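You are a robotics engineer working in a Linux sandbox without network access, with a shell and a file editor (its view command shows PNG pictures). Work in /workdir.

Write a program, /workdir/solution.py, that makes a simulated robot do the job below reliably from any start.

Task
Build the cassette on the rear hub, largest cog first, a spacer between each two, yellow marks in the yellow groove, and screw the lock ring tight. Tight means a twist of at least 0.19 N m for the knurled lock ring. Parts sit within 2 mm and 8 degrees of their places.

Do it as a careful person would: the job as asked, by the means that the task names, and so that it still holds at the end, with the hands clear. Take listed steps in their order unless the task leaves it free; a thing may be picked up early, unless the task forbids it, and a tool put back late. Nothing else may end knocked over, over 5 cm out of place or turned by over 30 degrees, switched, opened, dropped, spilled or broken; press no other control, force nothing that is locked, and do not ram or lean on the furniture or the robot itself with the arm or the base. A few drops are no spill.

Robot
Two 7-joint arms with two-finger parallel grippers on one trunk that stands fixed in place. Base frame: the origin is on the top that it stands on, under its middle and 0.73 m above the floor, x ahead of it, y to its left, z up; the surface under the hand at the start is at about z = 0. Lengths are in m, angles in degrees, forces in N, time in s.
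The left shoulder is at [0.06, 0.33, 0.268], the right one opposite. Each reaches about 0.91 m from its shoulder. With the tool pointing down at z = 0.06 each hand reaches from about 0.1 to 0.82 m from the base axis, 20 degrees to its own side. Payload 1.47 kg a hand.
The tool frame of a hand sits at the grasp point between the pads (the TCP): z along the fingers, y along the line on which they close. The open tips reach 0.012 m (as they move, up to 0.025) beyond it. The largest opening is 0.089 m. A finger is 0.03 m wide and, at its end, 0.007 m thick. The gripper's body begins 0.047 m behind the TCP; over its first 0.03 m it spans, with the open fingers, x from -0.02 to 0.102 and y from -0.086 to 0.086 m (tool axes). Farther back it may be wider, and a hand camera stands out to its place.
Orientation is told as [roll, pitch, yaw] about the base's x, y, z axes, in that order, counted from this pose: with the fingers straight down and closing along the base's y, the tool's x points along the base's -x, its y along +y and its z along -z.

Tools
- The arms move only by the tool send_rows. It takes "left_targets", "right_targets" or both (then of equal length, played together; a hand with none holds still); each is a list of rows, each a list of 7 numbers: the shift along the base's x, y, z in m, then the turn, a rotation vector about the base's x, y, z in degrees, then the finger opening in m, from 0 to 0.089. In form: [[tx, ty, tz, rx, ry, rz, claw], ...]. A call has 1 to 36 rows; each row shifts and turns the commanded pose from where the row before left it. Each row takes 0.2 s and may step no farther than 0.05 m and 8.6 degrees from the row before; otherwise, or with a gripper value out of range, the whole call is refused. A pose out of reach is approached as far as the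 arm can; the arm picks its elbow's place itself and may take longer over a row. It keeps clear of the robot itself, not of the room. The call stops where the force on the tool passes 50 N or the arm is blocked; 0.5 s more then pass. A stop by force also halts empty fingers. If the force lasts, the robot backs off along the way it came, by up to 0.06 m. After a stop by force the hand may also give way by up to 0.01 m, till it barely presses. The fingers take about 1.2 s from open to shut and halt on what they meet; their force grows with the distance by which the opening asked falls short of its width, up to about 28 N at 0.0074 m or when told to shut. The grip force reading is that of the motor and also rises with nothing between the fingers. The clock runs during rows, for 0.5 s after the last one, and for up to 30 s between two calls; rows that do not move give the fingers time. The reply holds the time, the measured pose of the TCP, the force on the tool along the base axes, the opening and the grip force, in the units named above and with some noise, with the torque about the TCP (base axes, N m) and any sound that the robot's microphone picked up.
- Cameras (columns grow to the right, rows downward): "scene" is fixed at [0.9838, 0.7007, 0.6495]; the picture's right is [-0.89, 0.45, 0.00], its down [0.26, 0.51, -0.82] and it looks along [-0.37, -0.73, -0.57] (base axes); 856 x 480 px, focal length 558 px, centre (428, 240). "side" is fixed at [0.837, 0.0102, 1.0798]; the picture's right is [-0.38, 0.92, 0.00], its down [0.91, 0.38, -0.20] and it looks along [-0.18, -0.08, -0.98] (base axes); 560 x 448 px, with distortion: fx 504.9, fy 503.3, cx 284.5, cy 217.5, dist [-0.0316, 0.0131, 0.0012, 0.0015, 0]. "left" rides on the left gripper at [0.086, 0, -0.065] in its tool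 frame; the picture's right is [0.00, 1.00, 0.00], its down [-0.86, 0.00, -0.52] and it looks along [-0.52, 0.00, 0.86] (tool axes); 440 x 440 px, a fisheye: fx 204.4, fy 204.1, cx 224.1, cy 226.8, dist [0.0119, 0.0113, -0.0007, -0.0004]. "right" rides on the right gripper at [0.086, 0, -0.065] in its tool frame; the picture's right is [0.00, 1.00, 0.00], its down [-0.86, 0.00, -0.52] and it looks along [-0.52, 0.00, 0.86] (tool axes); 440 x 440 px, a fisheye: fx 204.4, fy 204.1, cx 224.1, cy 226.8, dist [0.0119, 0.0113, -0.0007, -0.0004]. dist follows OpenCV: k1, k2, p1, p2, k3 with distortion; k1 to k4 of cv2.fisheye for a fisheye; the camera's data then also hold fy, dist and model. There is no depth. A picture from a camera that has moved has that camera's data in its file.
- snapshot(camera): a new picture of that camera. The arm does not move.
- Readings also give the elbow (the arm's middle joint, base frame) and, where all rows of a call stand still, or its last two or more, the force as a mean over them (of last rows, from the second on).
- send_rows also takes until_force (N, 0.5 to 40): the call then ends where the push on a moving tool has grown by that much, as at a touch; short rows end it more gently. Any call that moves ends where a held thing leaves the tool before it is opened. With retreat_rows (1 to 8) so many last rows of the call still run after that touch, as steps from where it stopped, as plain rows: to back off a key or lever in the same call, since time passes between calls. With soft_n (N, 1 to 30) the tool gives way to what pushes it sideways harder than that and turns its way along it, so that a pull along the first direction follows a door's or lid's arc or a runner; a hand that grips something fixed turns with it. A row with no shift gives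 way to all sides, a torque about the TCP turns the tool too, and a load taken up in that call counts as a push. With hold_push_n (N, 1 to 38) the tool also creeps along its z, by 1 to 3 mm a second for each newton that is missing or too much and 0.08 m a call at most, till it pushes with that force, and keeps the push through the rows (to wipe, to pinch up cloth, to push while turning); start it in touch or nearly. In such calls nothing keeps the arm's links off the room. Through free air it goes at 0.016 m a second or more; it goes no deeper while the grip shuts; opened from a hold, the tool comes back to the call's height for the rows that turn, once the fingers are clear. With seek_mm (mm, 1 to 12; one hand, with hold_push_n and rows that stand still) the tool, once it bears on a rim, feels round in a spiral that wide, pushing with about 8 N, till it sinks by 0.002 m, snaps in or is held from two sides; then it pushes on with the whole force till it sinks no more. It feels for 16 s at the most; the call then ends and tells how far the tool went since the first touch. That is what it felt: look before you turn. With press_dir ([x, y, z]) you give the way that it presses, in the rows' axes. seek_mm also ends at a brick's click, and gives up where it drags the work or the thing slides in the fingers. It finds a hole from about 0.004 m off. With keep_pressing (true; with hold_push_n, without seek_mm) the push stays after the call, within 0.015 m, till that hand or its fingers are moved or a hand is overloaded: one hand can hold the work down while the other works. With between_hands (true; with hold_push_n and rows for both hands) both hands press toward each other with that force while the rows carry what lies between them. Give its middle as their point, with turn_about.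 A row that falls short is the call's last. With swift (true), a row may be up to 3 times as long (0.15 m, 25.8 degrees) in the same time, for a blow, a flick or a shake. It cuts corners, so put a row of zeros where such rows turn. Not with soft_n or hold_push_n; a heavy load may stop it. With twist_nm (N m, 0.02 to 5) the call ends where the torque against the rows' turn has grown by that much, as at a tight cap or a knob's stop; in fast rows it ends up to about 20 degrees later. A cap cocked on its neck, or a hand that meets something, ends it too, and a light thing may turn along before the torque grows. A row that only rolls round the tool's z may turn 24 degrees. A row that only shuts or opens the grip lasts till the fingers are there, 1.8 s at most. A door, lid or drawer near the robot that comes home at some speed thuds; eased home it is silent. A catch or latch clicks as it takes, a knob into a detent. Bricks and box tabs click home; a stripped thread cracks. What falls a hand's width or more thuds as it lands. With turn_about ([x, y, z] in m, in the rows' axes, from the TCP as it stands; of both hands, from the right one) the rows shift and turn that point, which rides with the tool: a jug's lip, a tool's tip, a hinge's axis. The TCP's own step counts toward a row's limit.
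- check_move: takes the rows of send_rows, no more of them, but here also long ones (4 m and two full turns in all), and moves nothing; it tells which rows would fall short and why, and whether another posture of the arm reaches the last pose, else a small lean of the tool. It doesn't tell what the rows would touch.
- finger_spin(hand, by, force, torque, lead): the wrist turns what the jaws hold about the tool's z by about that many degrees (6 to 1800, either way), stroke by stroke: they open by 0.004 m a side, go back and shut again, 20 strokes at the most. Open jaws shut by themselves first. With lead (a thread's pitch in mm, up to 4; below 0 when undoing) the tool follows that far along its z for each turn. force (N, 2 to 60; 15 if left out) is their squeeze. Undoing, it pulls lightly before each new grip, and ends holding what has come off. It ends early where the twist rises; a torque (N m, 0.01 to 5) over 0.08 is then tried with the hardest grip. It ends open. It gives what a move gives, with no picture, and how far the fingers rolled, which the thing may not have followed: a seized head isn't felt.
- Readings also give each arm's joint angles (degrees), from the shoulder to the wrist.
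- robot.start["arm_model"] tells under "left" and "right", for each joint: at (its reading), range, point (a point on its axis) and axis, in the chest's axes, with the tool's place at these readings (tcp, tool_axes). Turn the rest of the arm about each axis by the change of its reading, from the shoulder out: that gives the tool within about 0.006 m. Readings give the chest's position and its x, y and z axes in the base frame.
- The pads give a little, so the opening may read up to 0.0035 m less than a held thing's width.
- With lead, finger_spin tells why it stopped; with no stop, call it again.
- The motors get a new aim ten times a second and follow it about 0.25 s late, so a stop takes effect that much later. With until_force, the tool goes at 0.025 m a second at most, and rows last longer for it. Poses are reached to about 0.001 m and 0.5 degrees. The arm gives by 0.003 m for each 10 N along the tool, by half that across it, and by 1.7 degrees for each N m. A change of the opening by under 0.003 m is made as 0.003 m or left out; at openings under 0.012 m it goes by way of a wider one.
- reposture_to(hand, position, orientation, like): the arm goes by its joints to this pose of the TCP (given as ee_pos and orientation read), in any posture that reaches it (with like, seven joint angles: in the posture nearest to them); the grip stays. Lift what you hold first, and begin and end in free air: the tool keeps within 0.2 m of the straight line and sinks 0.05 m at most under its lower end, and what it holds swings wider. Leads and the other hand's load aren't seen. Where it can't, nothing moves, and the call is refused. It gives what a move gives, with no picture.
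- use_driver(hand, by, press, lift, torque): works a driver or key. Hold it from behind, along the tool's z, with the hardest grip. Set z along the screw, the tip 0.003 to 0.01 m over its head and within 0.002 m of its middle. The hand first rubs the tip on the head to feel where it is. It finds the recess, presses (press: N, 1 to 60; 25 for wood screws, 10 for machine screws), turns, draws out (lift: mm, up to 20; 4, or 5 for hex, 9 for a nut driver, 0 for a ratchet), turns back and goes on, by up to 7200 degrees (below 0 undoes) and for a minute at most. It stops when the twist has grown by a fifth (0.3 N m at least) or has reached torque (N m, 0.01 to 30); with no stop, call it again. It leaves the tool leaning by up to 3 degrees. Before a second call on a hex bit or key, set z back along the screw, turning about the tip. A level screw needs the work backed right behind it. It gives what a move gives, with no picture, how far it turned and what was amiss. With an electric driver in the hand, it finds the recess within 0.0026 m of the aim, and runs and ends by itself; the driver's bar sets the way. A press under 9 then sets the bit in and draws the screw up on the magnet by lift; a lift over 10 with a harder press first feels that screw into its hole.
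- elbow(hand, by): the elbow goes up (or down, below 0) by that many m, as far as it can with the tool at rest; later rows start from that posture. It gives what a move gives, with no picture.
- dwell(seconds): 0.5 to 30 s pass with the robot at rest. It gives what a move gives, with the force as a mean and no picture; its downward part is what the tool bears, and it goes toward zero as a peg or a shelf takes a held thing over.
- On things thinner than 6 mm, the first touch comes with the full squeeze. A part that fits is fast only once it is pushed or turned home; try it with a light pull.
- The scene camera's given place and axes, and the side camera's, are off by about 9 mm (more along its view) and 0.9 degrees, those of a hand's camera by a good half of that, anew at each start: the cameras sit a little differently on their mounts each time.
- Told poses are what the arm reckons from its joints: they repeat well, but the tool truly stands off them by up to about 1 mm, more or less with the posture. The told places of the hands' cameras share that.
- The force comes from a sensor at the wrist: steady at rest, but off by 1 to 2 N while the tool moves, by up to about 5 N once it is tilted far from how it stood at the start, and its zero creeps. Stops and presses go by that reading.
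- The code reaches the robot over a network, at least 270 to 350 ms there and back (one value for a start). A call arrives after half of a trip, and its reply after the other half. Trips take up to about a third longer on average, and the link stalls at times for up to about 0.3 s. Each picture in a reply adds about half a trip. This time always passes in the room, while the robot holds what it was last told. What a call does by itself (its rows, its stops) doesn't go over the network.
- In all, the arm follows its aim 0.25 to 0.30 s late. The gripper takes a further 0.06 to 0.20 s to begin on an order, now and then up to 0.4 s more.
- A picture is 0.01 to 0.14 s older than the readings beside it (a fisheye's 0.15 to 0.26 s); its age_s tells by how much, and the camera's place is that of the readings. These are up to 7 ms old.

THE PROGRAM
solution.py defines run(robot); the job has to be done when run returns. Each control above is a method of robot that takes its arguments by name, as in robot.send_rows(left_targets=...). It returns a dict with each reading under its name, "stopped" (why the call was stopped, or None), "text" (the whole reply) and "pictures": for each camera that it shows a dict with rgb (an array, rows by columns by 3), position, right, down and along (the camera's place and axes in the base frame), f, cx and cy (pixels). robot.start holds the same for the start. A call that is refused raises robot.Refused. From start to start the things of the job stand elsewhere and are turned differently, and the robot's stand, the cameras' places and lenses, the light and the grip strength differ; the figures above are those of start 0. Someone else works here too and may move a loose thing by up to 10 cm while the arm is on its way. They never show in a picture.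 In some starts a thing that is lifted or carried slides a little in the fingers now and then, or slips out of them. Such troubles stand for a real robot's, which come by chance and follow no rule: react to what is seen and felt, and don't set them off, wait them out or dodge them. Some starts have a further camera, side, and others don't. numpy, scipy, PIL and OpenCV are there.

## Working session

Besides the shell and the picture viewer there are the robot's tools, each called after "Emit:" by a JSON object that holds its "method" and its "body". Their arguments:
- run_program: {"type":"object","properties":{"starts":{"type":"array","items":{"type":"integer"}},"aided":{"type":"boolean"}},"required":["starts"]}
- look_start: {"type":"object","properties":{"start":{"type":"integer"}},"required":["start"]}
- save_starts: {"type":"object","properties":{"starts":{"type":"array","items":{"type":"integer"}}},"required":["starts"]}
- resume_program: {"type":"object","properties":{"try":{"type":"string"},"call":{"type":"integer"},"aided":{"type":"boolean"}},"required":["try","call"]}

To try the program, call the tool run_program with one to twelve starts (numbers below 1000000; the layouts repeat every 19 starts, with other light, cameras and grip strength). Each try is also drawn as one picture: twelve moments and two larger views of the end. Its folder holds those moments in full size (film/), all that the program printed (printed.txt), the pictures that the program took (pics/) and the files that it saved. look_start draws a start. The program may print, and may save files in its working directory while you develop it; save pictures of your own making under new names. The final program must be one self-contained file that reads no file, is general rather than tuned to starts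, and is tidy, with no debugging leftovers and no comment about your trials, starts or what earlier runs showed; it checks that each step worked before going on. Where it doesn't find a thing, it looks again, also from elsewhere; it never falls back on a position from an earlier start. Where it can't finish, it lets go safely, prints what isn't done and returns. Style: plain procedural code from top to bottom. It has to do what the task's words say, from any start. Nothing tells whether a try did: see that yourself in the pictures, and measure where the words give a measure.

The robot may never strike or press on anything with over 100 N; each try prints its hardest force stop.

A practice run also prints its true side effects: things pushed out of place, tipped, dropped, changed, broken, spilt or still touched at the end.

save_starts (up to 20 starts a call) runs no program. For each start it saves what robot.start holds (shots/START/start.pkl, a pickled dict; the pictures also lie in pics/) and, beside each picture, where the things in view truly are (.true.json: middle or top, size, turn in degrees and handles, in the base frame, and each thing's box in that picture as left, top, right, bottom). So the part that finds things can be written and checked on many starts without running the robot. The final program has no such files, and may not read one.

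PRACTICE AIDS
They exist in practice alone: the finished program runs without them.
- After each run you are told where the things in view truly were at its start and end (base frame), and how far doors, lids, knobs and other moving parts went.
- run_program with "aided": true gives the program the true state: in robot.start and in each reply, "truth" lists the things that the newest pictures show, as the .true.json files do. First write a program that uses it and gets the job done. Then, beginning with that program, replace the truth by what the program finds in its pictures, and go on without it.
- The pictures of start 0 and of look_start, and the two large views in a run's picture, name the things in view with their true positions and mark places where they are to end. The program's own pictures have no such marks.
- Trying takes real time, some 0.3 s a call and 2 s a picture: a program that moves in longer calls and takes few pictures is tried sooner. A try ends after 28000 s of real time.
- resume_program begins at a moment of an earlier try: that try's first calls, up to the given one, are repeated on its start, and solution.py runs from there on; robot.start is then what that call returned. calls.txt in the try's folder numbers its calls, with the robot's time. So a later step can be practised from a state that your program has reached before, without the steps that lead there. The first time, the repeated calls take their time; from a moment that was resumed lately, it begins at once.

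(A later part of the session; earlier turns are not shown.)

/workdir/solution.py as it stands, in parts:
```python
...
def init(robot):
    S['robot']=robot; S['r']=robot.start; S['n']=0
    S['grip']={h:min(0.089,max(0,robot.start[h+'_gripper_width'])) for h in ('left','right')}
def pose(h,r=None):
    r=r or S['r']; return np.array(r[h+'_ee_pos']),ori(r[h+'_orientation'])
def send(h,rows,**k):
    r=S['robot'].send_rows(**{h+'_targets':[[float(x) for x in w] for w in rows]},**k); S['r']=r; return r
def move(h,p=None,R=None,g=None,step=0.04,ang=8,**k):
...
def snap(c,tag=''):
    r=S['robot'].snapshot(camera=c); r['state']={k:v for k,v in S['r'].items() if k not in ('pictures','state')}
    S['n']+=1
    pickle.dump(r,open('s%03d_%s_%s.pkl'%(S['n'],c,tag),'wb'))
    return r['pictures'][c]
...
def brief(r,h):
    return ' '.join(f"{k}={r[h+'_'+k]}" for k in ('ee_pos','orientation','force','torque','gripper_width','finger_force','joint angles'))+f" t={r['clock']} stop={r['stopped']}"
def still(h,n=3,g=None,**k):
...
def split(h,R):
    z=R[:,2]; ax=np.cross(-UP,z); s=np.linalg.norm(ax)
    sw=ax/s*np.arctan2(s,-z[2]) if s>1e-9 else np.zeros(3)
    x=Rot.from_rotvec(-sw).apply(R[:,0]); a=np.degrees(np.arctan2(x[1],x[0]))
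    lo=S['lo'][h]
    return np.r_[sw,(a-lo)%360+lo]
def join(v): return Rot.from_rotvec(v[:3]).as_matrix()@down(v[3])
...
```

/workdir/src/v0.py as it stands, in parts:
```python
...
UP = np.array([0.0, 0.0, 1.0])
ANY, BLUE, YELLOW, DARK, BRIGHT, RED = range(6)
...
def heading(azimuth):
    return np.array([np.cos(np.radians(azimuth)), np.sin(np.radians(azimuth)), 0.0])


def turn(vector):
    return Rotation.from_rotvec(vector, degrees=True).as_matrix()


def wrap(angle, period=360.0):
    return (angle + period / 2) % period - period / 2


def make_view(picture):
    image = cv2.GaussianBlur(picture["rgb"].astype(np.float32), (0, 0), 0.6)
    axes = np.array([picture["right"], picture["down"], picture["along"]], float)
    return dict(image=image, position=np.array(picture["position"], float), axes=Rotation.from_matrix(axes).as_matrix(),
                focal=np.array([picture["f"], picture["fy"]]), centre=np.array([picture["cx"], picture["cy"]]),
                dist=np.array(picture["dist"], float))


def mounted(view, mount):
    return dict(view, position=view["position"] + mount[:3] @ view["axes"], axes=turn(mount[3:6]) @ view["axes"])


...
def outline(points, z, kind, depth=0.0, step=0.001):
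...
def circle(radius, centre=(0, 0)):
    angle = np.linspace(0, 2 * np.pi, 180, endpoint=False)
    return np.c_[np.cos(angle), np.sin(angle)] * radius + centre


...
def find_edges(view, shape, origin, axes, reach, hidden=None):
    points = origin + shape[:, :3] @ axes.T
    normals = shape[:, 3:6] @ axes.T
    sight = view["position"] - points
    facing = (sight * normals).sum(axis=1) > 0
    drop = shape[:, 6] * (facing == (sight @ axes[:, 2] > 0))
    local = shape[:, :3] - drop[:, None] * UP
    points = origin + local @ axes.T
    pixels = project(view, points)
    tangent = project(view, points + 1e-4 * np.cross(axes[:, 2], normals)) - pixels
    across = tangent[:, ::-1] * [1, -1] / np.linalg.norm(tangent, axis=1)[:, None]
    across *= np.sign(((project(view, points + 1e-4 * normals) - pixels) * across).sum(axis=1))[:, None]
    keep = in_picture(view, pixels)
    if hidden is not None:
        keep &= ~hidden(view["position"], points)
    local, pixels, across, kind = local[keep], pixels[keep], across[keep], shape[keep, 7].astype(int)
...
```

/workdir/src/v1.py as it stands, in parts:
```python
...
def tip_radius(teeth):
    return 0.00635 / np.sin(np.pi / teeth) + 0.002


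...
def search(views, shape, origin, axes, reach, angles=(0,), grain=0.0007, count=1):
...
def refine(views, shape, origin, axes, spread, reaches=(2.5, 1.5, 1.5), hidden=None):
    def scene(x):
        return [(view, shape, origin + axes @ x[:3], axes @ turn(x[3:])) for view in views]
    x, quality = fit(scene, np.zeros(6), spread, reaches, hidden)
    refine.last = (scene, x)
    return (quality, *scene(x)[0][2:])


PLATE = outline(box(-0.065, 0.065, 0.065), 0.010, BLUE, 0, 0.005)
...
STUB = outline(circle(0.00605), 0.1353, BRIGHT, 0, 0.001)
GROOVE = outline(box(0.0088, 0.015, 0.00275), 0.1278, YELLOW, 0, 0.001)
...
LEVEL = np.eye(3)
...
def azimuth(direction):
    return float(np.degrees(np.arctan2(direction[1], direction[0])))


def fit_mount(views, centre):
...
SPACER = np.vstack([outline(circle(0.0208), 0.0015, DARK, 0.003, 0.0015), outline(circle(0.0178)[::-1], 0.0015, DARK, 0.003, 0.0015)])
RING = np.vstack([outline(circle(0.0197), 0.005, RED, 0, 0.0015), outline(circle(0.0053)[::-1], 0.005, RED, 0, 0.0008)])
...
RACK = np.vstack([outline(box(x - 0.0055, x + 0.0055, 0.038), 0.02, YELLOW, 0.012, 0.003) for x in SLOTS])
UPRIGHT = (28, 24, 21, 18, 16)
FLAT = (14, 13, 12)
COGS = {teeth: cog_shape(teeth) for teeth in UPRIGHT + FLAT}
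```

View /workdir/v/a.png

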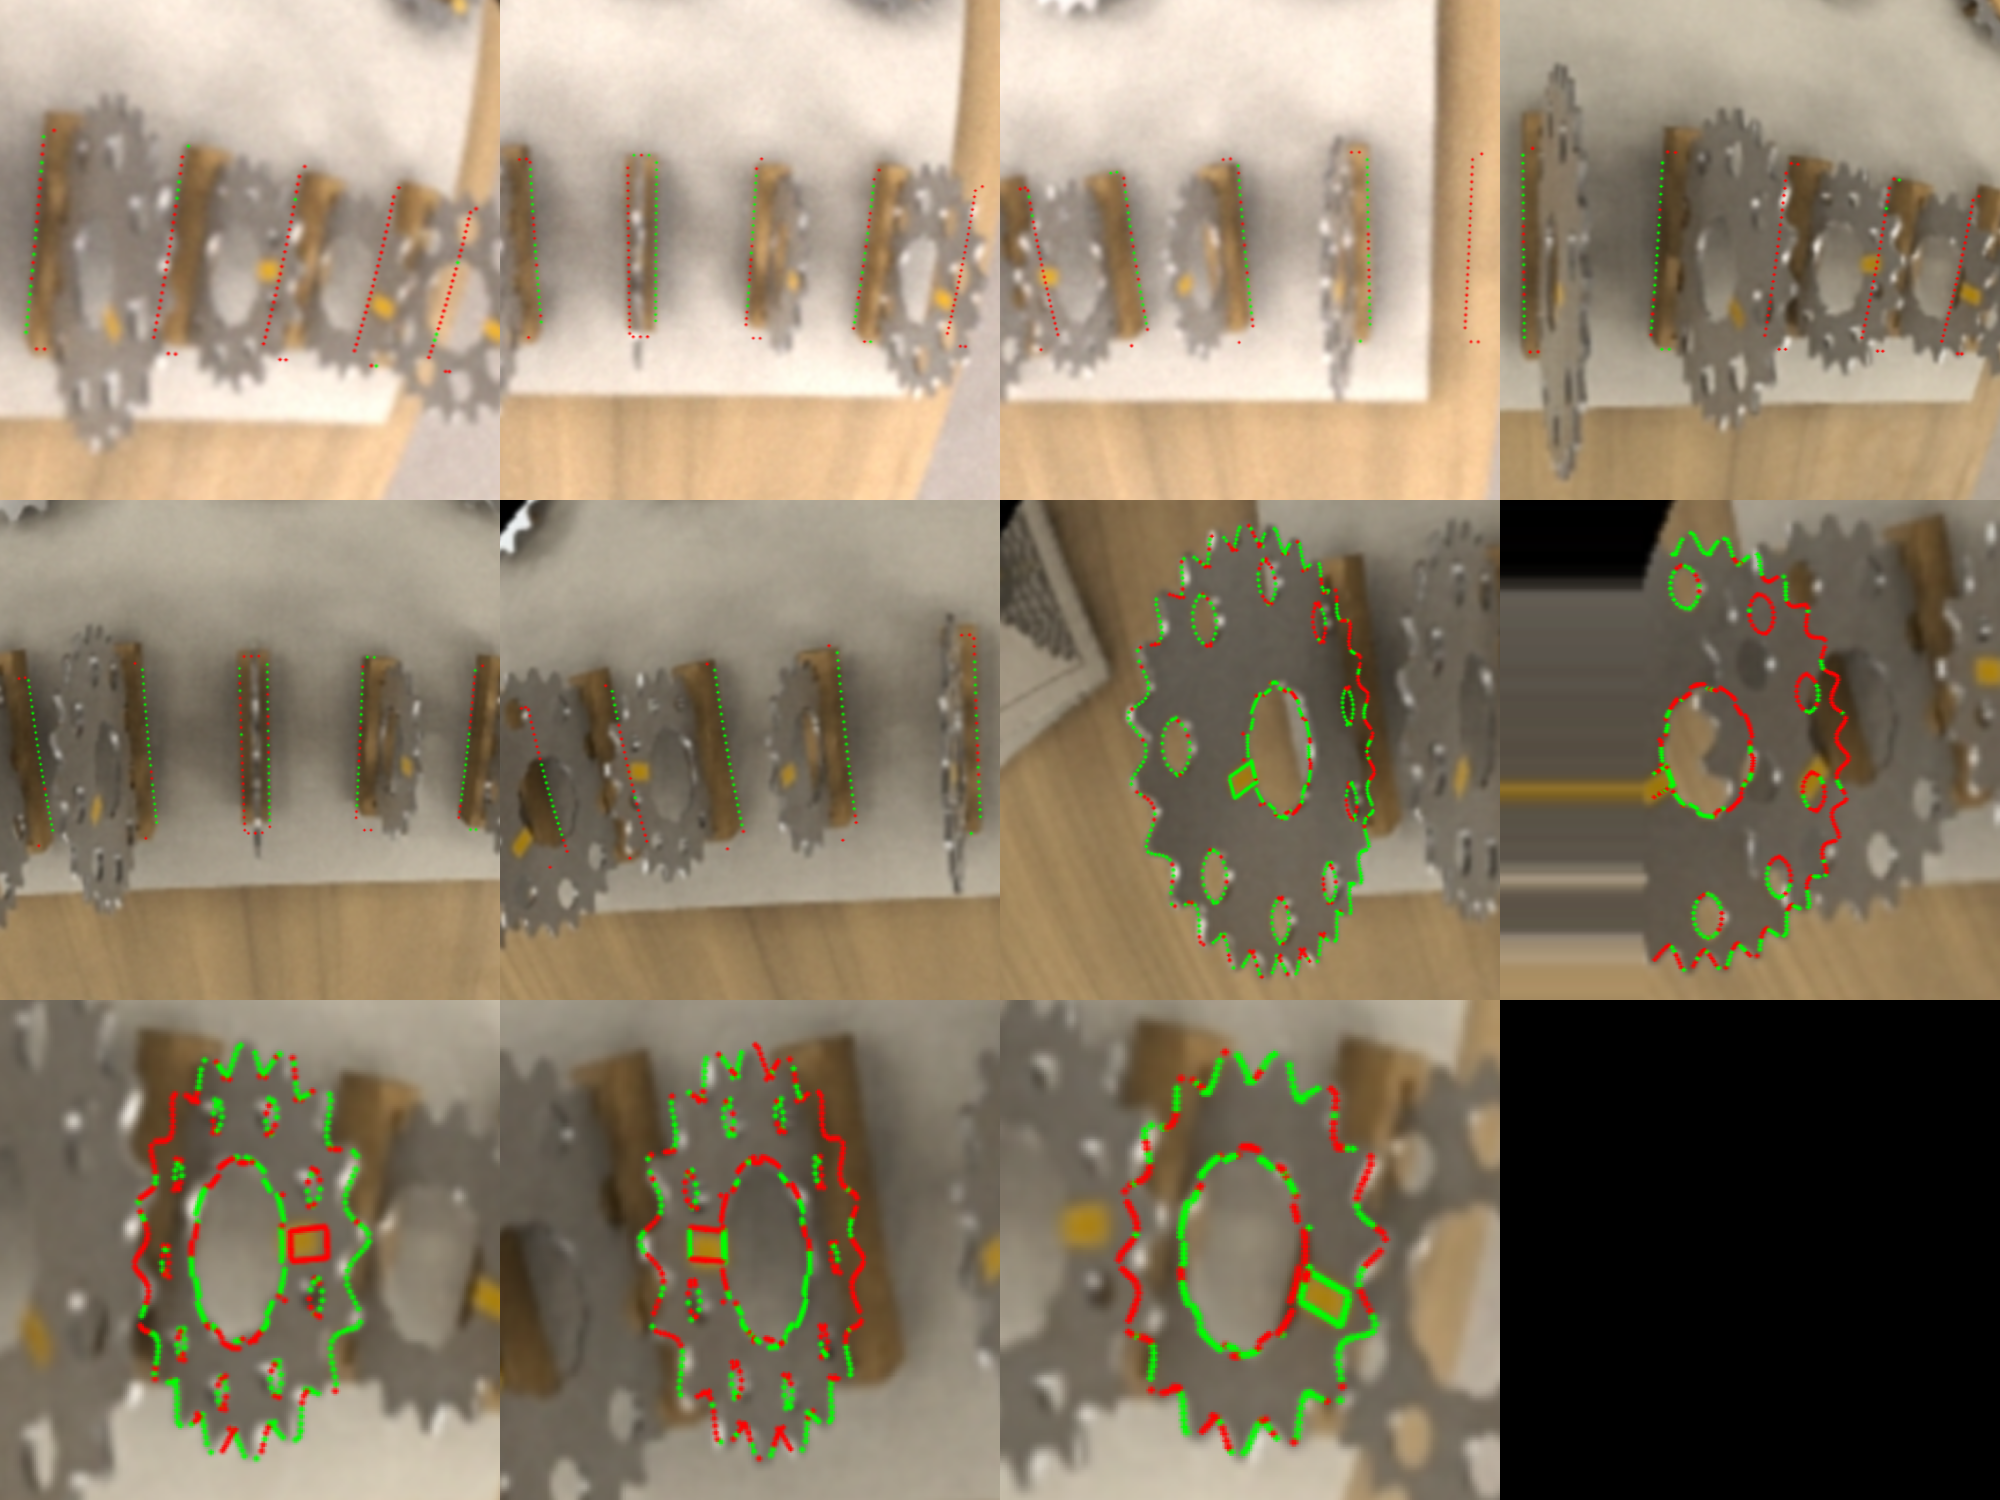

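```bash
cd /workdir && python3 - <<'E'
s=open('src/v0.py').read()
old=s[s.index("    facing = (sight"):s.index("    points = origin + local @ axes.T")]
s=s.replace(old,"""    local = shape[:, :3] - (shape[:, 6] * ((sight * normals).sum(axis=1) > 0))[:, None] * UP
    local[:, 2] *= np.sign((view["position"] - origin) @ axes[:, 2])
""")
open('src/v0.py','w').write(s)
E
cat > src/m.py <<'E'
from v1 import *
rig = {}
SIDE = {"left": 1, "right": -1}
TOOL_DOWN = np.diag([-1.0, 1.0, -1.0])
CAMERA_OUT = 0.086
HUB_TOP = 0.128
SHOULDER = 0.091
OPENINGS = [0, 0.02, 0.04, 0.05, 0.06, 0.07, 0.089]
FINGER_REACH = [0.0247, 0.0253, 0.0243, 0.0232, 0.0213, 0.0188, 0.0125]


def note(*words):
    pass


def frame(x, z):
    return np.column_stack([x, np.cross(z, x), z])


def downward(camera_side):
    return frame(heading(camera_side), -UP)


def finger_reach(opening):
    return float(np.interp(opening, OPENINGS, FINGER_REACH))


def read(hand, name):
    return np.array(rig["reading"][f"{hand}_{name}"])


def pose(hand):
    return read(hand, "ee_pos"), Rotation.from_euler("xyz", read(hand, "orientation"), degrees=True).as_matrix() @ TOOL_DOWN


def send(hand, steps, **options):
    for first in range(0, len(steps), 36):
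        rows = [[*map(float, step), rig["opening"][hand]] for step in steps[first:first + 36]]
        rig["reading"] = rig["robot"].send_rows(**{hand + "_targets": rows}, **options)
        if rig["reading"]["stopped"]:
            break
    return rig["reading"]["stopped"]


def swing_and_twist(axes):
    hinge = np.cross(-UP, axes[:, 2])
    sine = np.linalg.norm(hinge)
    swing = hinge / max(sine, 1e-9) * np.degrees(np.arctan2(sine, -axes[2, 2]))
    return np.r_[swing, azimuth(turn(-swing) @ axes[:, 0])]


def path(hand, position, axes, stride):
    here, now = pose(hand)
    start, end = swing_and_twist(now), swing_and_twist(axes)
    wrist = read(hand, "joint angles")[6]
    end[3] = start[3] + wrist - wrap(wrist - (end[3] - start[3]))
    angle = np.linalg.norm(end[:3] - start[:3]) + abs(end[3] - start[3])
    count = int(max(1, np.ceil(np.linalg.norm(position - here) / stride), np.ceil(angle / 8.4)))
    turns = [turn(v[:3]) @ downward(v[3]) for v in np.linspace(start, end, count + 1)]
    return [np.r_[(position - here) / count, Rotation.from_matrix(b @ a.T).as_rotvec(degrees=True)] for a, b in zip(turns, turns[1:])]


def go(hand, position, axes, stride=0.045):
    stopped = send(hand, path(hand, position, axes, stride))
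    if stopped:
        raise RuntimeError(f"the {hand} arm stopped: {stopped}")
    miss = np.linalg.norm(pose(hand)[0] - position)
    if miss > 0.002:
        note("go miss", hand, miss, position, rig["reading"]["text"][-300:])
    if miss > 0.01:
        raise RuntimeError(f"the {hand} arm does not reach {position.round(2)}")


def feel(hand, position, axes, force, stride=0.0012):
    return send(hand, path(hand, position, axes, stride), until_force=force)


def grip(hand, opening):
    rig["opening"][hand] = float(opening)
    send(hand, [np.zeros(6)])
    return float(read(hand, "gripper_width"))


def look(hand):
    view = make_view(rig["robot"].snapshot(camera=hand)["pictures"][hand])
    return mounted(view, rig["mount"][hand])


def at_height(position, z):
    return np.r_[position[:2], z]


def rise(hand, z):
    position, axes = pose(hand)
    if position[2] < z - 0.005:
        go(hand, at_height(position, z), axes)


def park(hand):
    rise(hand, 0.24)
    go(hand, np.array([0.56, 0.40 * SIDE[hand], 0.28]), downward(0))


def take_station(hand):
    position, axes = pose(hand)
    go(hand, at_height(position + [0.03, 0, 0], max(position[2], 0.37)), axes)
    rig["reading"] = rig["robot"].reposture_to(hand=hand, position=[0.58, 0.25 * SIDE[hand], 0.28], orientation=[0, 0, 180 * SIDE[hand]],
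                                               like=[-25, 25, 40, 90, 0, 60, 10])


def calibrate(hand, survey):
    score, centre, _ = search([survey], PLATE, np.array([0.55, 0.05, 0]), LEVEL, 0.3, range(0, 90, 6), 0.003)[0]
    views = []
    for offset, side in (([-0.07, 0, 0.24], 0), ([0, 0, 0.18], 0), ([0, 0, 0.18], 90), ([0, 0, 0.18], -90)):
        go(hand, centre + offset, downward(side))
        views.append(look(hand))
    quality, rig["mount"][hand], rig["hub"][hand], rig["groove"][hand] = fit_mount(views + [survey], centre)
    note("cal", hand, score, quality, rig["mount"][hand] * [1e3, 1e3, 1e3, 1, 1, 1], rig["hub"][hand] * 1e3, rig["groove"][hand])


def survey_rack(survey):
    score, centre, axes = search([survey], RACK, np.array([0.55, -0.25, 0]), LEVEL, 0.2, range(-60, 60, 4), 0.0025)[0]
    views = []
    for along in (0.11, 0, -0.11):
        position = centre + along * axes[:, 0] - 0.04 * axes[:, 1] + 0.18 * UP
        go("right", np.clip(position, [0.42, -1, 0], [0.72, 1, 1]), downward(azimuth(axes[:, 1])))
        views.append(look("right"))
    _, centre, axes = search(views[1:2], RACK, centre, axes, 0.025, range(-6, 7, 2), 0.0015)[0]

    def behind_cogs(eye, points):
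        along = (points - centre) @ axes[:, 0]
        eye_along = (eye - centre) @ axes[:, 0] - along + wrap(along, 0.052)
        return (wrap(along, 0.052) * eye_along < 0) & (np.abs(eye_along) > 0.012)
    _, centre, axes = refine(views, RACK, centre, axes, [0.003, 0.003, 0.0001, 0.01, 0.01, 2], (4, 3, 2, 1.5), behind_cogs)
    face = frame(axes[:, 1], axes[:, 0])
    slots = [centre + 0.052 * k * axes[:, 0] for k in range(-3, 4)]
    oblique = [[view for view in views if abs((view["position"] - slot) @ axes[:, 0]) > 0.06] for slot in slots]
    found = [[search(seen, COGS[teeth], at_height(slot, tip_radius(teeth) + 0.0075), face, 0.005, range(0, 360, 2), 0.001)[0]
              for teeth in UPRIGHT] for slot, seen in zip(slots, oblique)]
    scores = np.array([[score for score, _, _ in row] for row in found])
    for slot, size in zip(*linear_sum_assignment(-scores)):
        quality, origin, axes = refine(oblique[slot], COGS[UPRIGHT[size]], *found[slot][size][1:], [0.002, 0.002, 0.002, 0.5, 1, 3])
        note("rack", UPRIGHT[size], scores[slot, size], quality, origin * 1e3, azimuth(axes[:, 2]))
        rig["places"][UPRIGHT[size]] = origin, axes


def edge_grip(teeth, angle, camera_side):
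    depth = max(0.0215, tip_radius(teeth) - 0.022)
    return heading(angle) * (depth + finger_reach(0)), frame(heading(angle + 90 * camera_side), -heading(angle))


def placed(grasp, origin, axes):
    return origin + axes @ grasp[0], axes @ grasp[1]


def held(hand, origin, axes):
    position, tool = pose(hand)
    return axes.T @ (position - origin), axes.T @ tool


def carried(hand, grasp):
    position, tool = pose(hand)
    axes = tool @ grasp[1].T
    return position - axes @ grasp[0], axes


def plan_handover(axes):
    top = azimuth(axes.T @ UP)
    wanted = wrap(95 - rig["groove"]["left"] - top)
    sense = 1 if wanted > 0 else -1
    lean = np.clip(105 - abs(wanted), 0, 20)
    apart = np.clip(abs(wanted) + lean, 102, 115)
    return sense, top - sense * lean, top + sense * (apart - lean)


def fit_upright_cog(teeth, seat):
    origin, axes = rig["places"][teeth]
    sense, right_angle, left_angle = plan_handover(axes)
    side = rig["groove"]["left"] + left_angle
    note("plan", teeth, sense, right_angle, left_angle, side)
    meeting = {hand: at_height(hub, 0.22) for hand, hub in rig["hub"].items()}
    left_axes = frame(-UP, -heading(side))
    rise("left", 0.24)
    go("left", meeting["left"] + 0.14 * heading(side), left_axes)
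    grip("left", 0.026)

    position, tool = placed(edge_grip(teeth, right_angle, -sense), origin, axes)
    above = position - 0.04 * tool[:, 2]
    go("right", at_height(above, 0.21), tool)
    grip("right", 0.022)
    go("right", above, tool)
    if feel("right", position, tool, 6, 0.004):
        raise RuntimeError("the fingers met something at the rack")
    width = grip("right", 0)
    note("picked", width, read("right", "force"))
    grasp = held("right", origin, axes)
    go("right", position + 0.03 * UP, tool, 0.008)
    go("right", at_height(position, 0.29), tool)

    shown = downward(side - 90)
    go("right", meeting["right"] + shown @ grasp[1].T @ grasp[0], shown)
    view = look("left")
    origin, axes = carried("right", grasp)
    shift = rig["hub"]["left"] - rig["hub"]["right"]
    score, seen, seen_axes = search([view], COGS[teeth], origin + shift, axes, 0.012, range(-24, 25, 2), 0.001)[0]
    quality, seen, seen_axes = refine([view], COGS[teeth], seen, seen_axes, [0.002, 0.002, 0.001, 0.5, 0.5, 3])
    note("shown", score, quality, axes.T @ (seen - shift - origin) * 1e3, Rotation.from_matrix(axes.T @ seen_axes).as_rotvec(degrees=True))
    slid = axes.T @ (seen - shift - origin) * [1, 1, 0]
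    grasp = held("right", origin + axes @ slid, axes @ turn(azimuth(axes.T @ seen_axes[:, 0]) * UP))

    left_grasp = edge_grip(teeth, left_angle, sense)
    axes = left_axes @ left_grasp[1].T
    go("right", *placed(grasp, meeting["right"], axes))
    origin, axes = carried("right", grasp)
    position, tool = placed(left_grasp, origin + shift, axes)
    go("left", position - 0.035 * tool[:, 2], tool)
    if feel("left", position, tool, 5, 0.004):
        raise RuntimeError("the fingers met something at the hand-over")
    width = grip("left", 0)
    note("taken", width, read("left", "force"), read("right", "force"))
    grasp = held("left", origin + shift, axes)
    grip("right", 0.03)
    position, tool = pose("right")
    go("right", position - 0.06 * tool[:, 2], tool, 0.02)
    station = at_height(rig["hub"]["right"] - CAMERA_OUT * heading(side), 0.165)
    go("right", at_height(station - 0.05 * heading(side), 0.33), downward(side))

    axes = turn(rig["groove"]["left"] * UP)
    go("left", *placed(grasp, meeting["left"], axes))
    go("left", *placed(grasp, at_height(rig["hub"]["left"], 0.142), axes))
    go("right", station, downward(side))
    insert_upright(teeth, seat, grasp)


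def see_hub(hand, view):
    _, centre, _ = search([view], np.vstack([STUB, GROOVE]), rig["hub"][hand], turn(rig["groove"][hand] * UP), 0.003, grain=0.0005)[0]
    quality, centre, axes = refine([view], np.vstack([STUB, GROOVE]), centre, turn(rig["groove"][hand] * UP), [0.001, 0.001, 1e-5, 0.001, 0.001, 0.01])
    note("hub", hand, quality, (centre - rig["hub"][hand]) * 1e3)
    return centre


def see_cog_over_hub(teeth, grasp):
    view = look("right")
    shift = rig["hub"]["left"] - rig["hub"]["right"]
    origin, axes = carried("left", grasp)
    score, seen, seen_axes = search([view], COGS[teeth], origin - shift, axes, 0.01, np.arange(-15, 15.1, 1.5))[0]
    quality, seen, seen_axes = refine([view], COGS[teeth], seen, seen_axes, [0.002, 0.002, 0.002, 0.5, 0.5, 3])
    note("over", score, quality, (seen + shift - origin) * 1e3, Rotation.from_matrix(seen_axes @ axes.T).as_rotvec(degrees=True))
    hub = see_hub("right", view)
    origin = at_height(rig["hub"]["left"] + seen - hub, origin[2])
    spin = azimuth(seen_axes[:, 0]) - rig["groove"]["right"] + rig["groove"]["left"] - azimuth(axes[:, 0])
    return held("left", origin, turn(spin * UP) @ axes)


def off_hub(hand, grasp):
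    origin, axes = carried(hand, grasp)
    return np.r_[(origin - rig["hub"][hand]) * 1e3, wrap(azimuth(axes[:, 0]) - rig["groove"][hand])]


def insert_upright(teeth, seat, grasp):
    hub, axes = rig["hub"]["left"], turn(rig["groove"]["left"] * UP)
    grasp = see_cog_over_hub(teeth, grasp)
    for attempt in range(5):
        go("left", *placed(grasp, at_height(hub, HUB_TOP + 0.005), axes), 0.004)
        note("before", off_hub("left", grasp))
        stopped = feel("left", *placed(grasp, at_height(hub, seat + 0.001), axes), 4)
        note("after", off_hub("left", grasp), read("left", "force"), stopped)
        if carried("left", grasp)[0][2] < HUB_TOP - 0.003:
            break
        grasp = see_cog_over_hub(teeth, grasp)
        note("seen", off_hub("left", grasp))
    else:
        raise RuntimeError("the cog does not go on")
    look("right")
    position, tool = pose("left")
    rig["opening"]["left"] = 0.012
    go("left", position + 0.006 * UP, tool, 0.003)
    note("opened", read("left", "force"), read("left", "gripper_width"))
    stopped = feel("left", position + 0.006 * UP - 0.05 * tool[:, 2], tool, 10, 0.004)
    note("out", read("left", "force"), stopped)
    go("left", position + 0.03 * UP - 0.08 * tool[:, 2], tool)
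    check_cog("right", teeth, seat)
    park("right")


def check_cog(hand, teeth, seat):
    view = look(hand)
    hub = see_hub(hand, view)
    quality, seen, axes = refine([view], COGS[teeth], at_height(hub, seat + 0.001), turn(rig["groove"][hand] * UP), [0.001, 0.001, 0.003, 2, 2, 2], (4, 3, 2, 1.5))
    note("seated", teeth, quality, (seen - at_height(hub, seat + 0.001)) * 1e3, Rotation.from_matrix(axes @ turn(-rig["groove"][hand] * UP)).as_rotvec(degrees=True))


def pick_flat(hand, origin, axes, side, width, tips):
    opening = width + 0.014
    tool = downward(side)
    position = at_height(origin, tips + finger_reach(width))
    go(hand, position + 0.012 * UP, tool)
    if feel(hand, position, tool, 6, 0.003):
        raise RuntimeError("the fingers met something at the tray")
    got = grip(hand, 0)
    note("picked", got, read(hand, "force"))
    grasp = held(hand, origin, axes)
    go(hand, position + 0.015 * UP, tool, 0.005)
    go(hand, at_height(position, 0.19), tool)
    return grasp


def see_in_hand(hand, view, shape, grasp, angles):
    origin, axes = carried(hand, grasp)
    score, seen, seen_axes = search([view], shape, origin, axes, 0.008, angles)[0]
    quality, seen, seen_axes = refine([view], shape, seen, seen_axes, [0.002, 0.002, 0.001, 2, 2, 3 if len(angles) > 1 else 0.001])
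    tool = pose(hand)[1]
    note("in hand", score, quality, tool.T @ (seen - origin) * 1e3, tool.T @ Rotation.from_matrix(seen_axes @ axes.T).as_rotvec(degrees=True))
    spin = azimuth(seen_axes[:, 0]) - azimuth(axes[:, 0])
    return held(hand, seen, turn(spin * UP) @ axes)


def bring_over_hub(hand, shape, grasp, side, angles):
    go(hand, at_height(rig["hub"][hand] - CAMERA_OUT * heading(side), 0.18), downward(side))
    view = look(hand)
    return see_hub(hand, view), see_in_hand(hand, view, shape, grasp, angles)


def lower_on(hand, hub, grasp, axes, thickness, seat):
    go(hand, *placed(grasp, at_height(hub, 0.15), axes))
    for attempt in range(5):
        go(hand, *placed(grasp, at_height(hub, HUB_TOP + 0.004 + thickness / 2), axes), 0.006)
        note("before", off_hub(hand, grasp) - np.r_[(hub - rig["hub"][hand]) * 1e3, 0])
        stopped = feel(hand, *placed(grasp, at_height(hub, seat + thickness / 2 - 0.003), axes), 4)
        bottom = carried(hand, grasp)[0][2] - thickness / 2
        note("after", off_hub(hand, grasp) - np.r_[(hub - rig["hub"][hand]) * 1e3, 0], "gap", (bottom - seat) * 1e3, read(hand, "force"), stopped)
        look(hand)
        if bottom < min(seat + 0.003, max(HUB_TOP - 0.002, seat + 0.001)):
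            return
    raise RuntimeError("the part does not go on")


def let_go(hand):
    position, tool = pose(hand)
    grip(hand, float(read(hand, "gripper_width")) + 0.01)
    go(hand, at_height(position, 0.18), tool, 0.02)


def look_from_above(hand, origin, side, opening):
    rise(hand, 0.19)
    rig["opening"][hand] = opening
    go(hand, at_height(origin, 0.2), downward(side))
    go(hand, at_height(origin - 0.02 * heading(side), 0.1), downward(side))
    return look(hand)


def fit_spacer(seat):
    rise("left", 0.24)
    origin = rig["spacers"].pop(0)
    view = look_from_above("left", origin, 90, 0.056)
    score, origin, axes = search([view], SPACER, origin, LEVEL, 0.02)[0]
    quality, origin, axes = refine([view], SPACER, origin, axes, [0.002, 0.002, 0.0005, 0.1, 0.1, 0.001])
    note("spacer", score, quality, origin * 1e3)
    grasp = pick_flat("left", origin, LEVEL, 90, 0.042, 0.0195)
    hub, grasp = bring_over_hub("left", SPACER, grasp, -85, (0,))
    lower_on("left", hub, grasp, downward(-85) @ grasp[1].T, 0.003, seat)
    let_go("left")


def fit_flat_cog(teeth, seat):
    origin, axes = rig["places"][teeth]
    away = azimuth(origin - rig["hub"]["right"])
    view = look_from_above("right", origin, away, 2 * tip_radius(teeth) + 0.012)
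    score, origin, axes = search([view], COGS[teeth], origin, LEVEL, 0.008, range(0, 360, 3))[0]
    quality, origin, axes = refine([view], COGS[teeth], origin, axes, [0.002, 0.002, 0.0005, 0.1, 0.1, 3])
    note("flat", teeth, score, quality, origin * 1e3, azimuth(axes[:, 0]))
    side = away + wrap(azimuth(axes[:, 0]) + 180 / teeth + 90 - away, 360 / teeth)
    grasp = pick_flat("right", origin, axes, side, 2 * tip_radius(teeth), 0.0195)
    axes = turn(rig["groove"]["right"] * UP)
    hub, grasp = bring_over_hub("right", COGS[teeth], grasp, azimuth(axes @ grasp[1][:, 0]), np.arange(-15, 15.1, 1.5))
    lower_on("right", hub, grasp, axes, 0.002, seat)
    let_go("right")
    go("right", at_height(rig["hub"]["right"] - CAMERA_OUT * heading(90), 0.18), downward(90))
    check_cog("right", teeth, seat)
    park("right")


def find_flat_cogs(view):
    rough = np.vstack([outline(circle(0.0172), 0.001, ANY, 0, 0.002), outline(circle(0.0145), 0.001, YELLOW, 0, 0.002)])
    spots = [origin for _, origin, _ in search([view], rough, np.array([0.55, -0.2, 0.022]), LEVEL, 0.22, grain=0.0015, count=6)]
    found = [[search([view], COGS[teeth], spot, LEVEL, 0.004, range(0, 360, 4), 0.001)[0] for teeth in FLAT] for spot in spots]
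    scores = np.array([[score for score, _, _ in row] for row in found])
    note("flat scores", scores)
    for spot, size in zip(*linear_sum_assignment(-scores)):
        rig["places"][FLAT[size]] = found[spot][size][1:]


def prepare(robot):
    rig.update(robot=robot, reading=robot.start, opening=dict.fromkeys(SIDE, 0.089), mount=dict.fromkeys(SIDE, np.zeros(6)), hub={}, groove={}, places={})
    surveys = {}
    for hand in SIDE:
        take_station(hand)
        surveys[hand] = look(hand)
    park("right")
    calibrate("left", surveys["left"])
    park("left")
    calibrate("right", surveys["right"])
    surveys = {hand: mounted(view, rig["mount"][hand]) for hand, view in surveys.items()}
    found = search([surveys["left"]], SPACER, np.array([0.55, 0.28, 0.0225]), LEVEL, 0.25, grain=0.0015, count=7)
    rig["spacers"] = [origin for _, origin, _ in found]
    rig["places"]["ring"] = search([surveys["left"]], RING, np.array([0.55, 0.28, 0.0115]), LEVEL, 0.25, grain=0.0015)[0][1:]
    rise("right", 0.2)
    survey_rack(surveys["right"])
    go("right", np.array([0.5, -0.13, 0.2]), downward(0))
    find_flat_cogs(look("right"))


def run(robot):
    prepare(robot)
    for level, teeth in enumerate(UPRIGHT + FLAT):
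        seat = SHOULDER + 0.005 * level
        if level:
            fit_spacer(seat - 0.003)
        if teeth in UPRIGHT:
            fit_upright_cog(teeth, seat)
        else:
            park("left")
            fit_flat_cog(teeth, seat)
E
cat > src/dbg.py <<'E'

# ---- development layer
import pickle as _pk, time as _tm, traceback as _tb
np.set_printoptions(precision=2, suppress=True, linewidth=200)
_D = dict(n=0, calls=0, log=open('log.txt', 'w'))
def note(*words):
    r = rig.get('reading', {})
    line = f"[{r.get('clock', 0):.0f}s c{_D['calls']} p{_D['n']}] " + ' '.join(f'{w:.3g}' if isinstance(w, (float, np.floating)) and abs(w) < 1 else f'{w:.2f}' if isinstance(w, (float, np.floating)) else str(w) for w in words)
    _D['log'].write(line + '\n'); _D['log'].flush()
class _Spy:
    def __init__(self, robot): self._r = robot; self.start = robot.start; self.Refused = robot.Refused; self.f = open('trace.txt', 'w')
    def __getattr__(self, name):
        def call(**k):
            r = getattr(self._r, name)(**k); _D['calls'] += 1
            if name == 'snapshot':
                _D['n'] += 1
                r2 = dict(r, state={a: b for a, b in rig['reading'].items() if a != 'pictures'}, rig={a: b for a, b in rig.items() if a not in ('robot', 'reading')})
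                _pk.dump(r2, open('s%03d_%s.pkl' % (_D['n'], k['camera']), 'wb'))
            elif name != 'check_move':
                h = k.get('hand') or ('left' if 'left_targets' in k else 'right')
                self.f.write(f"c{_D['calls']} {name} {h} n={len(k.get(h + '_targets', []))} t={r['clock']} " + ' '.join(f"{a[0:3]}={r[h + '_' + a]}" for a in ('ee_pos', 'orientation', 'force', 'torque', 'gripper_width', 'finger_force', 'joint angles', 'elbow')) + ' ' + ' | '.join(l for l in r['text'].split('\n') if l and not l.startswith(('left_', 'right_', 'chest', 'clock', 'left joints', 'right joints'))) + '\n'); self.f.flush()
            return r
        return call
_run = run
def run(robot):
    t0 = _tm.time()
    _pk.dump({k: v for k, v in robot.start.items() if k != 'pictures'}, open('start.pkl', 'wb'))
    try:
        (globals().get('experiment') or _run)(_Spy(robot))
    except Exception:
        note(_tb.format_exc()); print(_tb.format_exc()[-600:])
    _pk.dump({a: b for a, b in rig.items() if a not in ('robot', 'reading')}, open('rig.pkl', 'wb'))
    note('real', _tm.time() - t0)
E
cat > mk.sh <<'E'
#!/bin/bash
# usage: mk.sh [experiment file]
cd /workdir; cat src/v0.py src/v1.py src/m.py src/dbg.py $1 | grep -v '^from v[01] import' > solution.py; python3 -m py_compile solution.py
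E
chmod +x mk.sh; cat > e.py <<'E'
def experiment(robot):
    prepare(robot)
    fit_upright_cog(28, SHOULDER)
    fit_spacer(SHOULDER+0.002)
    fit_upright_cog(24, SHOULDER+0.005)
E
./mk.sh e.py
```

```text
(no output)
```

Emit:
{"method": "run_program", "body": {"starts": [0], "aided": true}}

```text
start 0: the program ran to its end; ended at 25 s after 14 calls; force stops 0; side effects: cs leaflet is still touched; picture: runs/010_start0/film.png
truly, at the start (base frame, m): rear hub middle [0.543, 0.049, 0.068], turned 93.0 degrees; twenty eight tooth cog middle [0.437, -0.306, 0.067], turned -88.0 degrees; twenty four tooth cog middle [0.489, -0.305, 0.059], turned -88.0 degrees; twenty one tooth cog middle [0.645, -0.3, 0.053], turned -88.0 degrees; eighteen tooth cog middle [0.541, -0.303, 0.047], turned -88.0 degrees; sixteen tooth cog middle [0.593, -0.301, 0.043], turned -88.0 degrees; fourteen tooth cog middle [0.445, -0.176, 0.022], turned 127.0 degrees; thirteen tooth cog middle [0.629, -0.17, 0.022], turned 42.0 degrees; twelve tooth cog middle [0.537, -0.173, 0.022], turned 162.0 degrees; cassette spacer middle [0.638, 0.207, 0.023], turned 94.0 degrees; cassette spacer middle [0.633, 0.287, 0.023], turned 94.0 degrees; cassette spacer middle [0.627, 0.367, 0.023], turned 94.0 degrees; cassette spacer middle [0.559, 0.201, 0.023], turned 94.0 degrees; cassette spacer middle [0.553, 0.281, 0.023], turned 94.0 degrees; cassette spacer middle [0.547, 0.361, 0.023], turned 94.0 degrees; cassette spacer middle [0.479, 0.196, 0.023], turned 94.0 degrees
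truly, at the end (base frame, m): rear hub middle [0.543, 0.049, 0.068], turned 93.0 degrees; twenty eight tooth cog middle [0.437, -0.306, 0.067], turned -88.0 degrees; twenty four tooth cog middle [0.489, -0.305, 0.059], turned -88.0 degrees; twenty one tooth cog middle [0.645, -0.3, 0.053], turned -88.0 degrees; eighteen tooth cog middle [0.541, -0.303, 0.047], turned -88.0 degrees; sixteen tooth cog middle [0.593, -0.301, 0.043], turned -88.0 degrees; fourteen tooth cog middle [0.445, -0.176, 0.022], turned 127.0 degrees; thirteen tooth cog middle [0.629, -0.17, 0.022], turned 42.0 degrees; twelve tooth cog middle [0.537, -0.173, 0.022], turned 162.0 degrees; cassette spacer middle [0.638, 0.207, 0.023], turned 94.0 degrees; cassette spacer middle [0.633, 0.287, 0.023], turned 94.0 degrees; cassette spacer middle [0.627, 0.367, 0.023], turned 94.0 degrees; cassette spacer middle [0.559, 0.201, 0.023], turned 94.0 degrees; cassette spacer middle [0.553, 0.281, 0.023], turned 94.0 degrees; cassette spacer middle [0.547, 0.361, 0.023], turned 94.0 degrees; cassette spacer middle [0.479, 0.196, 0.023], turned 94.0 degrees
e "solution.py", line 706, in experiment
    prepare(robot)
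    ~~~~~~~^^^^^^^
  File "solution.py", line 648, in prepare
    calibrate("left", surveys["left"])
    ~~~~~~~~~^^^^^^^^^^^^^^^^^^^^^^^^^
  File "solution.py", line 363, in calibrate
    go(hand, centre + offset, downward(side))
    ~~^^^^^^^^^^^^^^^^^^^^^^^^^^^^^^^^^^^^^^^
  File "solution.py", line 314, in go
    raise RuntimeError(f"the {hand} arm stopped: {stopped}")
RuntimeError: the left arm stopped: stopped in row 14 (left hand): the arm was blocked (upper arm on something outside); the commanded pose is now the measured one
```

```bash
cd /workdir && cat runs/010_start0/trace.txt
```

```text
c1 send_rows left n=1 t=1.0 ee_=[0.3932, 0.1478, 0.37] ori=[0.0, 0.1, -0.1] for=[0.1, -0.3, 0.1] tor=[0.04, 0.0, 0.0] gri=0.0888 fin=0.1 joi=[62.6, -21.2, -26.9, 112.1, -9.4, 87.2, -142.3] elb=[0.0521, 0.3959, 0.5579] 
c2 reposture_to left n=0 t=5.1 ee_=[0.5804, 0.2498, 0.2799] ori=[-0.1, 0.0, -179.9] for=[-0.3, 0.0, 0.1] tor=[0.0, -0.03, 0.0] gri=0.0888 fin=0.1 joi=[-22.8, 11.4, 35.0, 96.7, -6.8, 74.1, 13.7] elb=[0.1641, 0.3409, 0.547] 
c4 send_rows right n=1 t=6.7 ee_=[0.4069, -0.1079, 0.3699] ori=[0.0, 0.1, 0.0] for=[0.5, -0.2, -0.4] tor=[0.02, 0.07, -0.01] gri=0.0888 fin=0.0 joi=[55.8, -13.2, -19.9, 106.6, -4.4, 86.0, -143.4] elb=[0.064, -0.3561, 0.5649] 
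c5 reposture_to right n=0 t=10.8 ee_=[0.5801, -0.2505, 0.2802] ori=[-0.2, 0.0, -179.9] for=[0.1, 0.1, -0.1] tor=[-0.02, 0.01, -0.01] gri=0.0888 fin=0.0 joi=[-23.8, 11.4, 36.0, 96.8, -6.7, 74.1, 13.4] elb=[0.1631, -0.3419, 0.5468] 
c7 send_rows right n=4 t=12.9 ee_=[0.5598, -0.3996, 0.28] ori=[0.2, -0.1, -180.0] for=[0.0, -0.1, 0.1] tor=[0.01, -0.02, -0.01] gri=0.0888 fin=0.1 joi=[-34.0, 5.8, 27.6, 102.1, -3.0, 72.8, -5.7] elb=[0.1371, -0.3519, 0.555] 
c8 send_rows left n=6 t=15.1 ee_=[0.4769, 0.0499, 0.2395] ori=[-0.2, 0.0, -179.9] for=[-0.2, -0.1, 0.4] tor=[0.01, -0.02, 0.0] gri=0.0888 fin=0.1 joi=[-7.2, 7.9, 43.5, 108.0, -6.1, 66.4, 38.5] elb=[0.1419, 0.304, 0.5529] 
c10 send_rows left n=3 t=17.2 ee_=[0.5473, 0.0501, 0.1798] ori=[0.4, -0.1, 179.8] for=[-0.3, 0.1, 0.2] tor=[-0.02, -0.04, 0.0] gri=0.0888 fin=0.0 joi=[-5.1, 25.0, 41.2, 98.9, -17.9, 62.7, 41.5] elb=[0.2219, 0.31, 0.517] 
c12 send_rows left n=11 t=20.7 ee_=[0.5469, 0.05, 0.1802] ori=[-0.2, -0.1, -90.0] for=[-0.2, 0.1, 0.1] tor=[-0.02, -0.02, 0.0] gri=0.0888 fin=0.1 joi=[8.6, 21.6, 24.7, 99.0, -9.9, 61.7, 126.5] elb=[0.2069, 0.2861, 0.523] 
c14 send_rows left n=22 t=24.8 ee_=[0.5467, 0.0491, 0.1879] ori=[-0.7, -0.5, 6.2] for=[0.0, 0.5, 0.0] tor=[-0.08, 0.01, 0.0] gri=0.0888 fin=0.1 joi=[85.7, 78.7, -104.4, 93.7, 78.2, 103.0, 175.5] elb=[0.1321, 0.0501, 0.338] left hand out of reach, approached as far as the arm can: row 13 (row 13: joint 7 at its end (1 is at the shoulder); short by 0.0 m and 8.0 degrees) | the left upper arm leant on something, up to 27 N | stops so far: 1 | stopped in row 14 (left hand): the arm was blocked (upper arm on something outside); the commanded pose is now the measured one
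```

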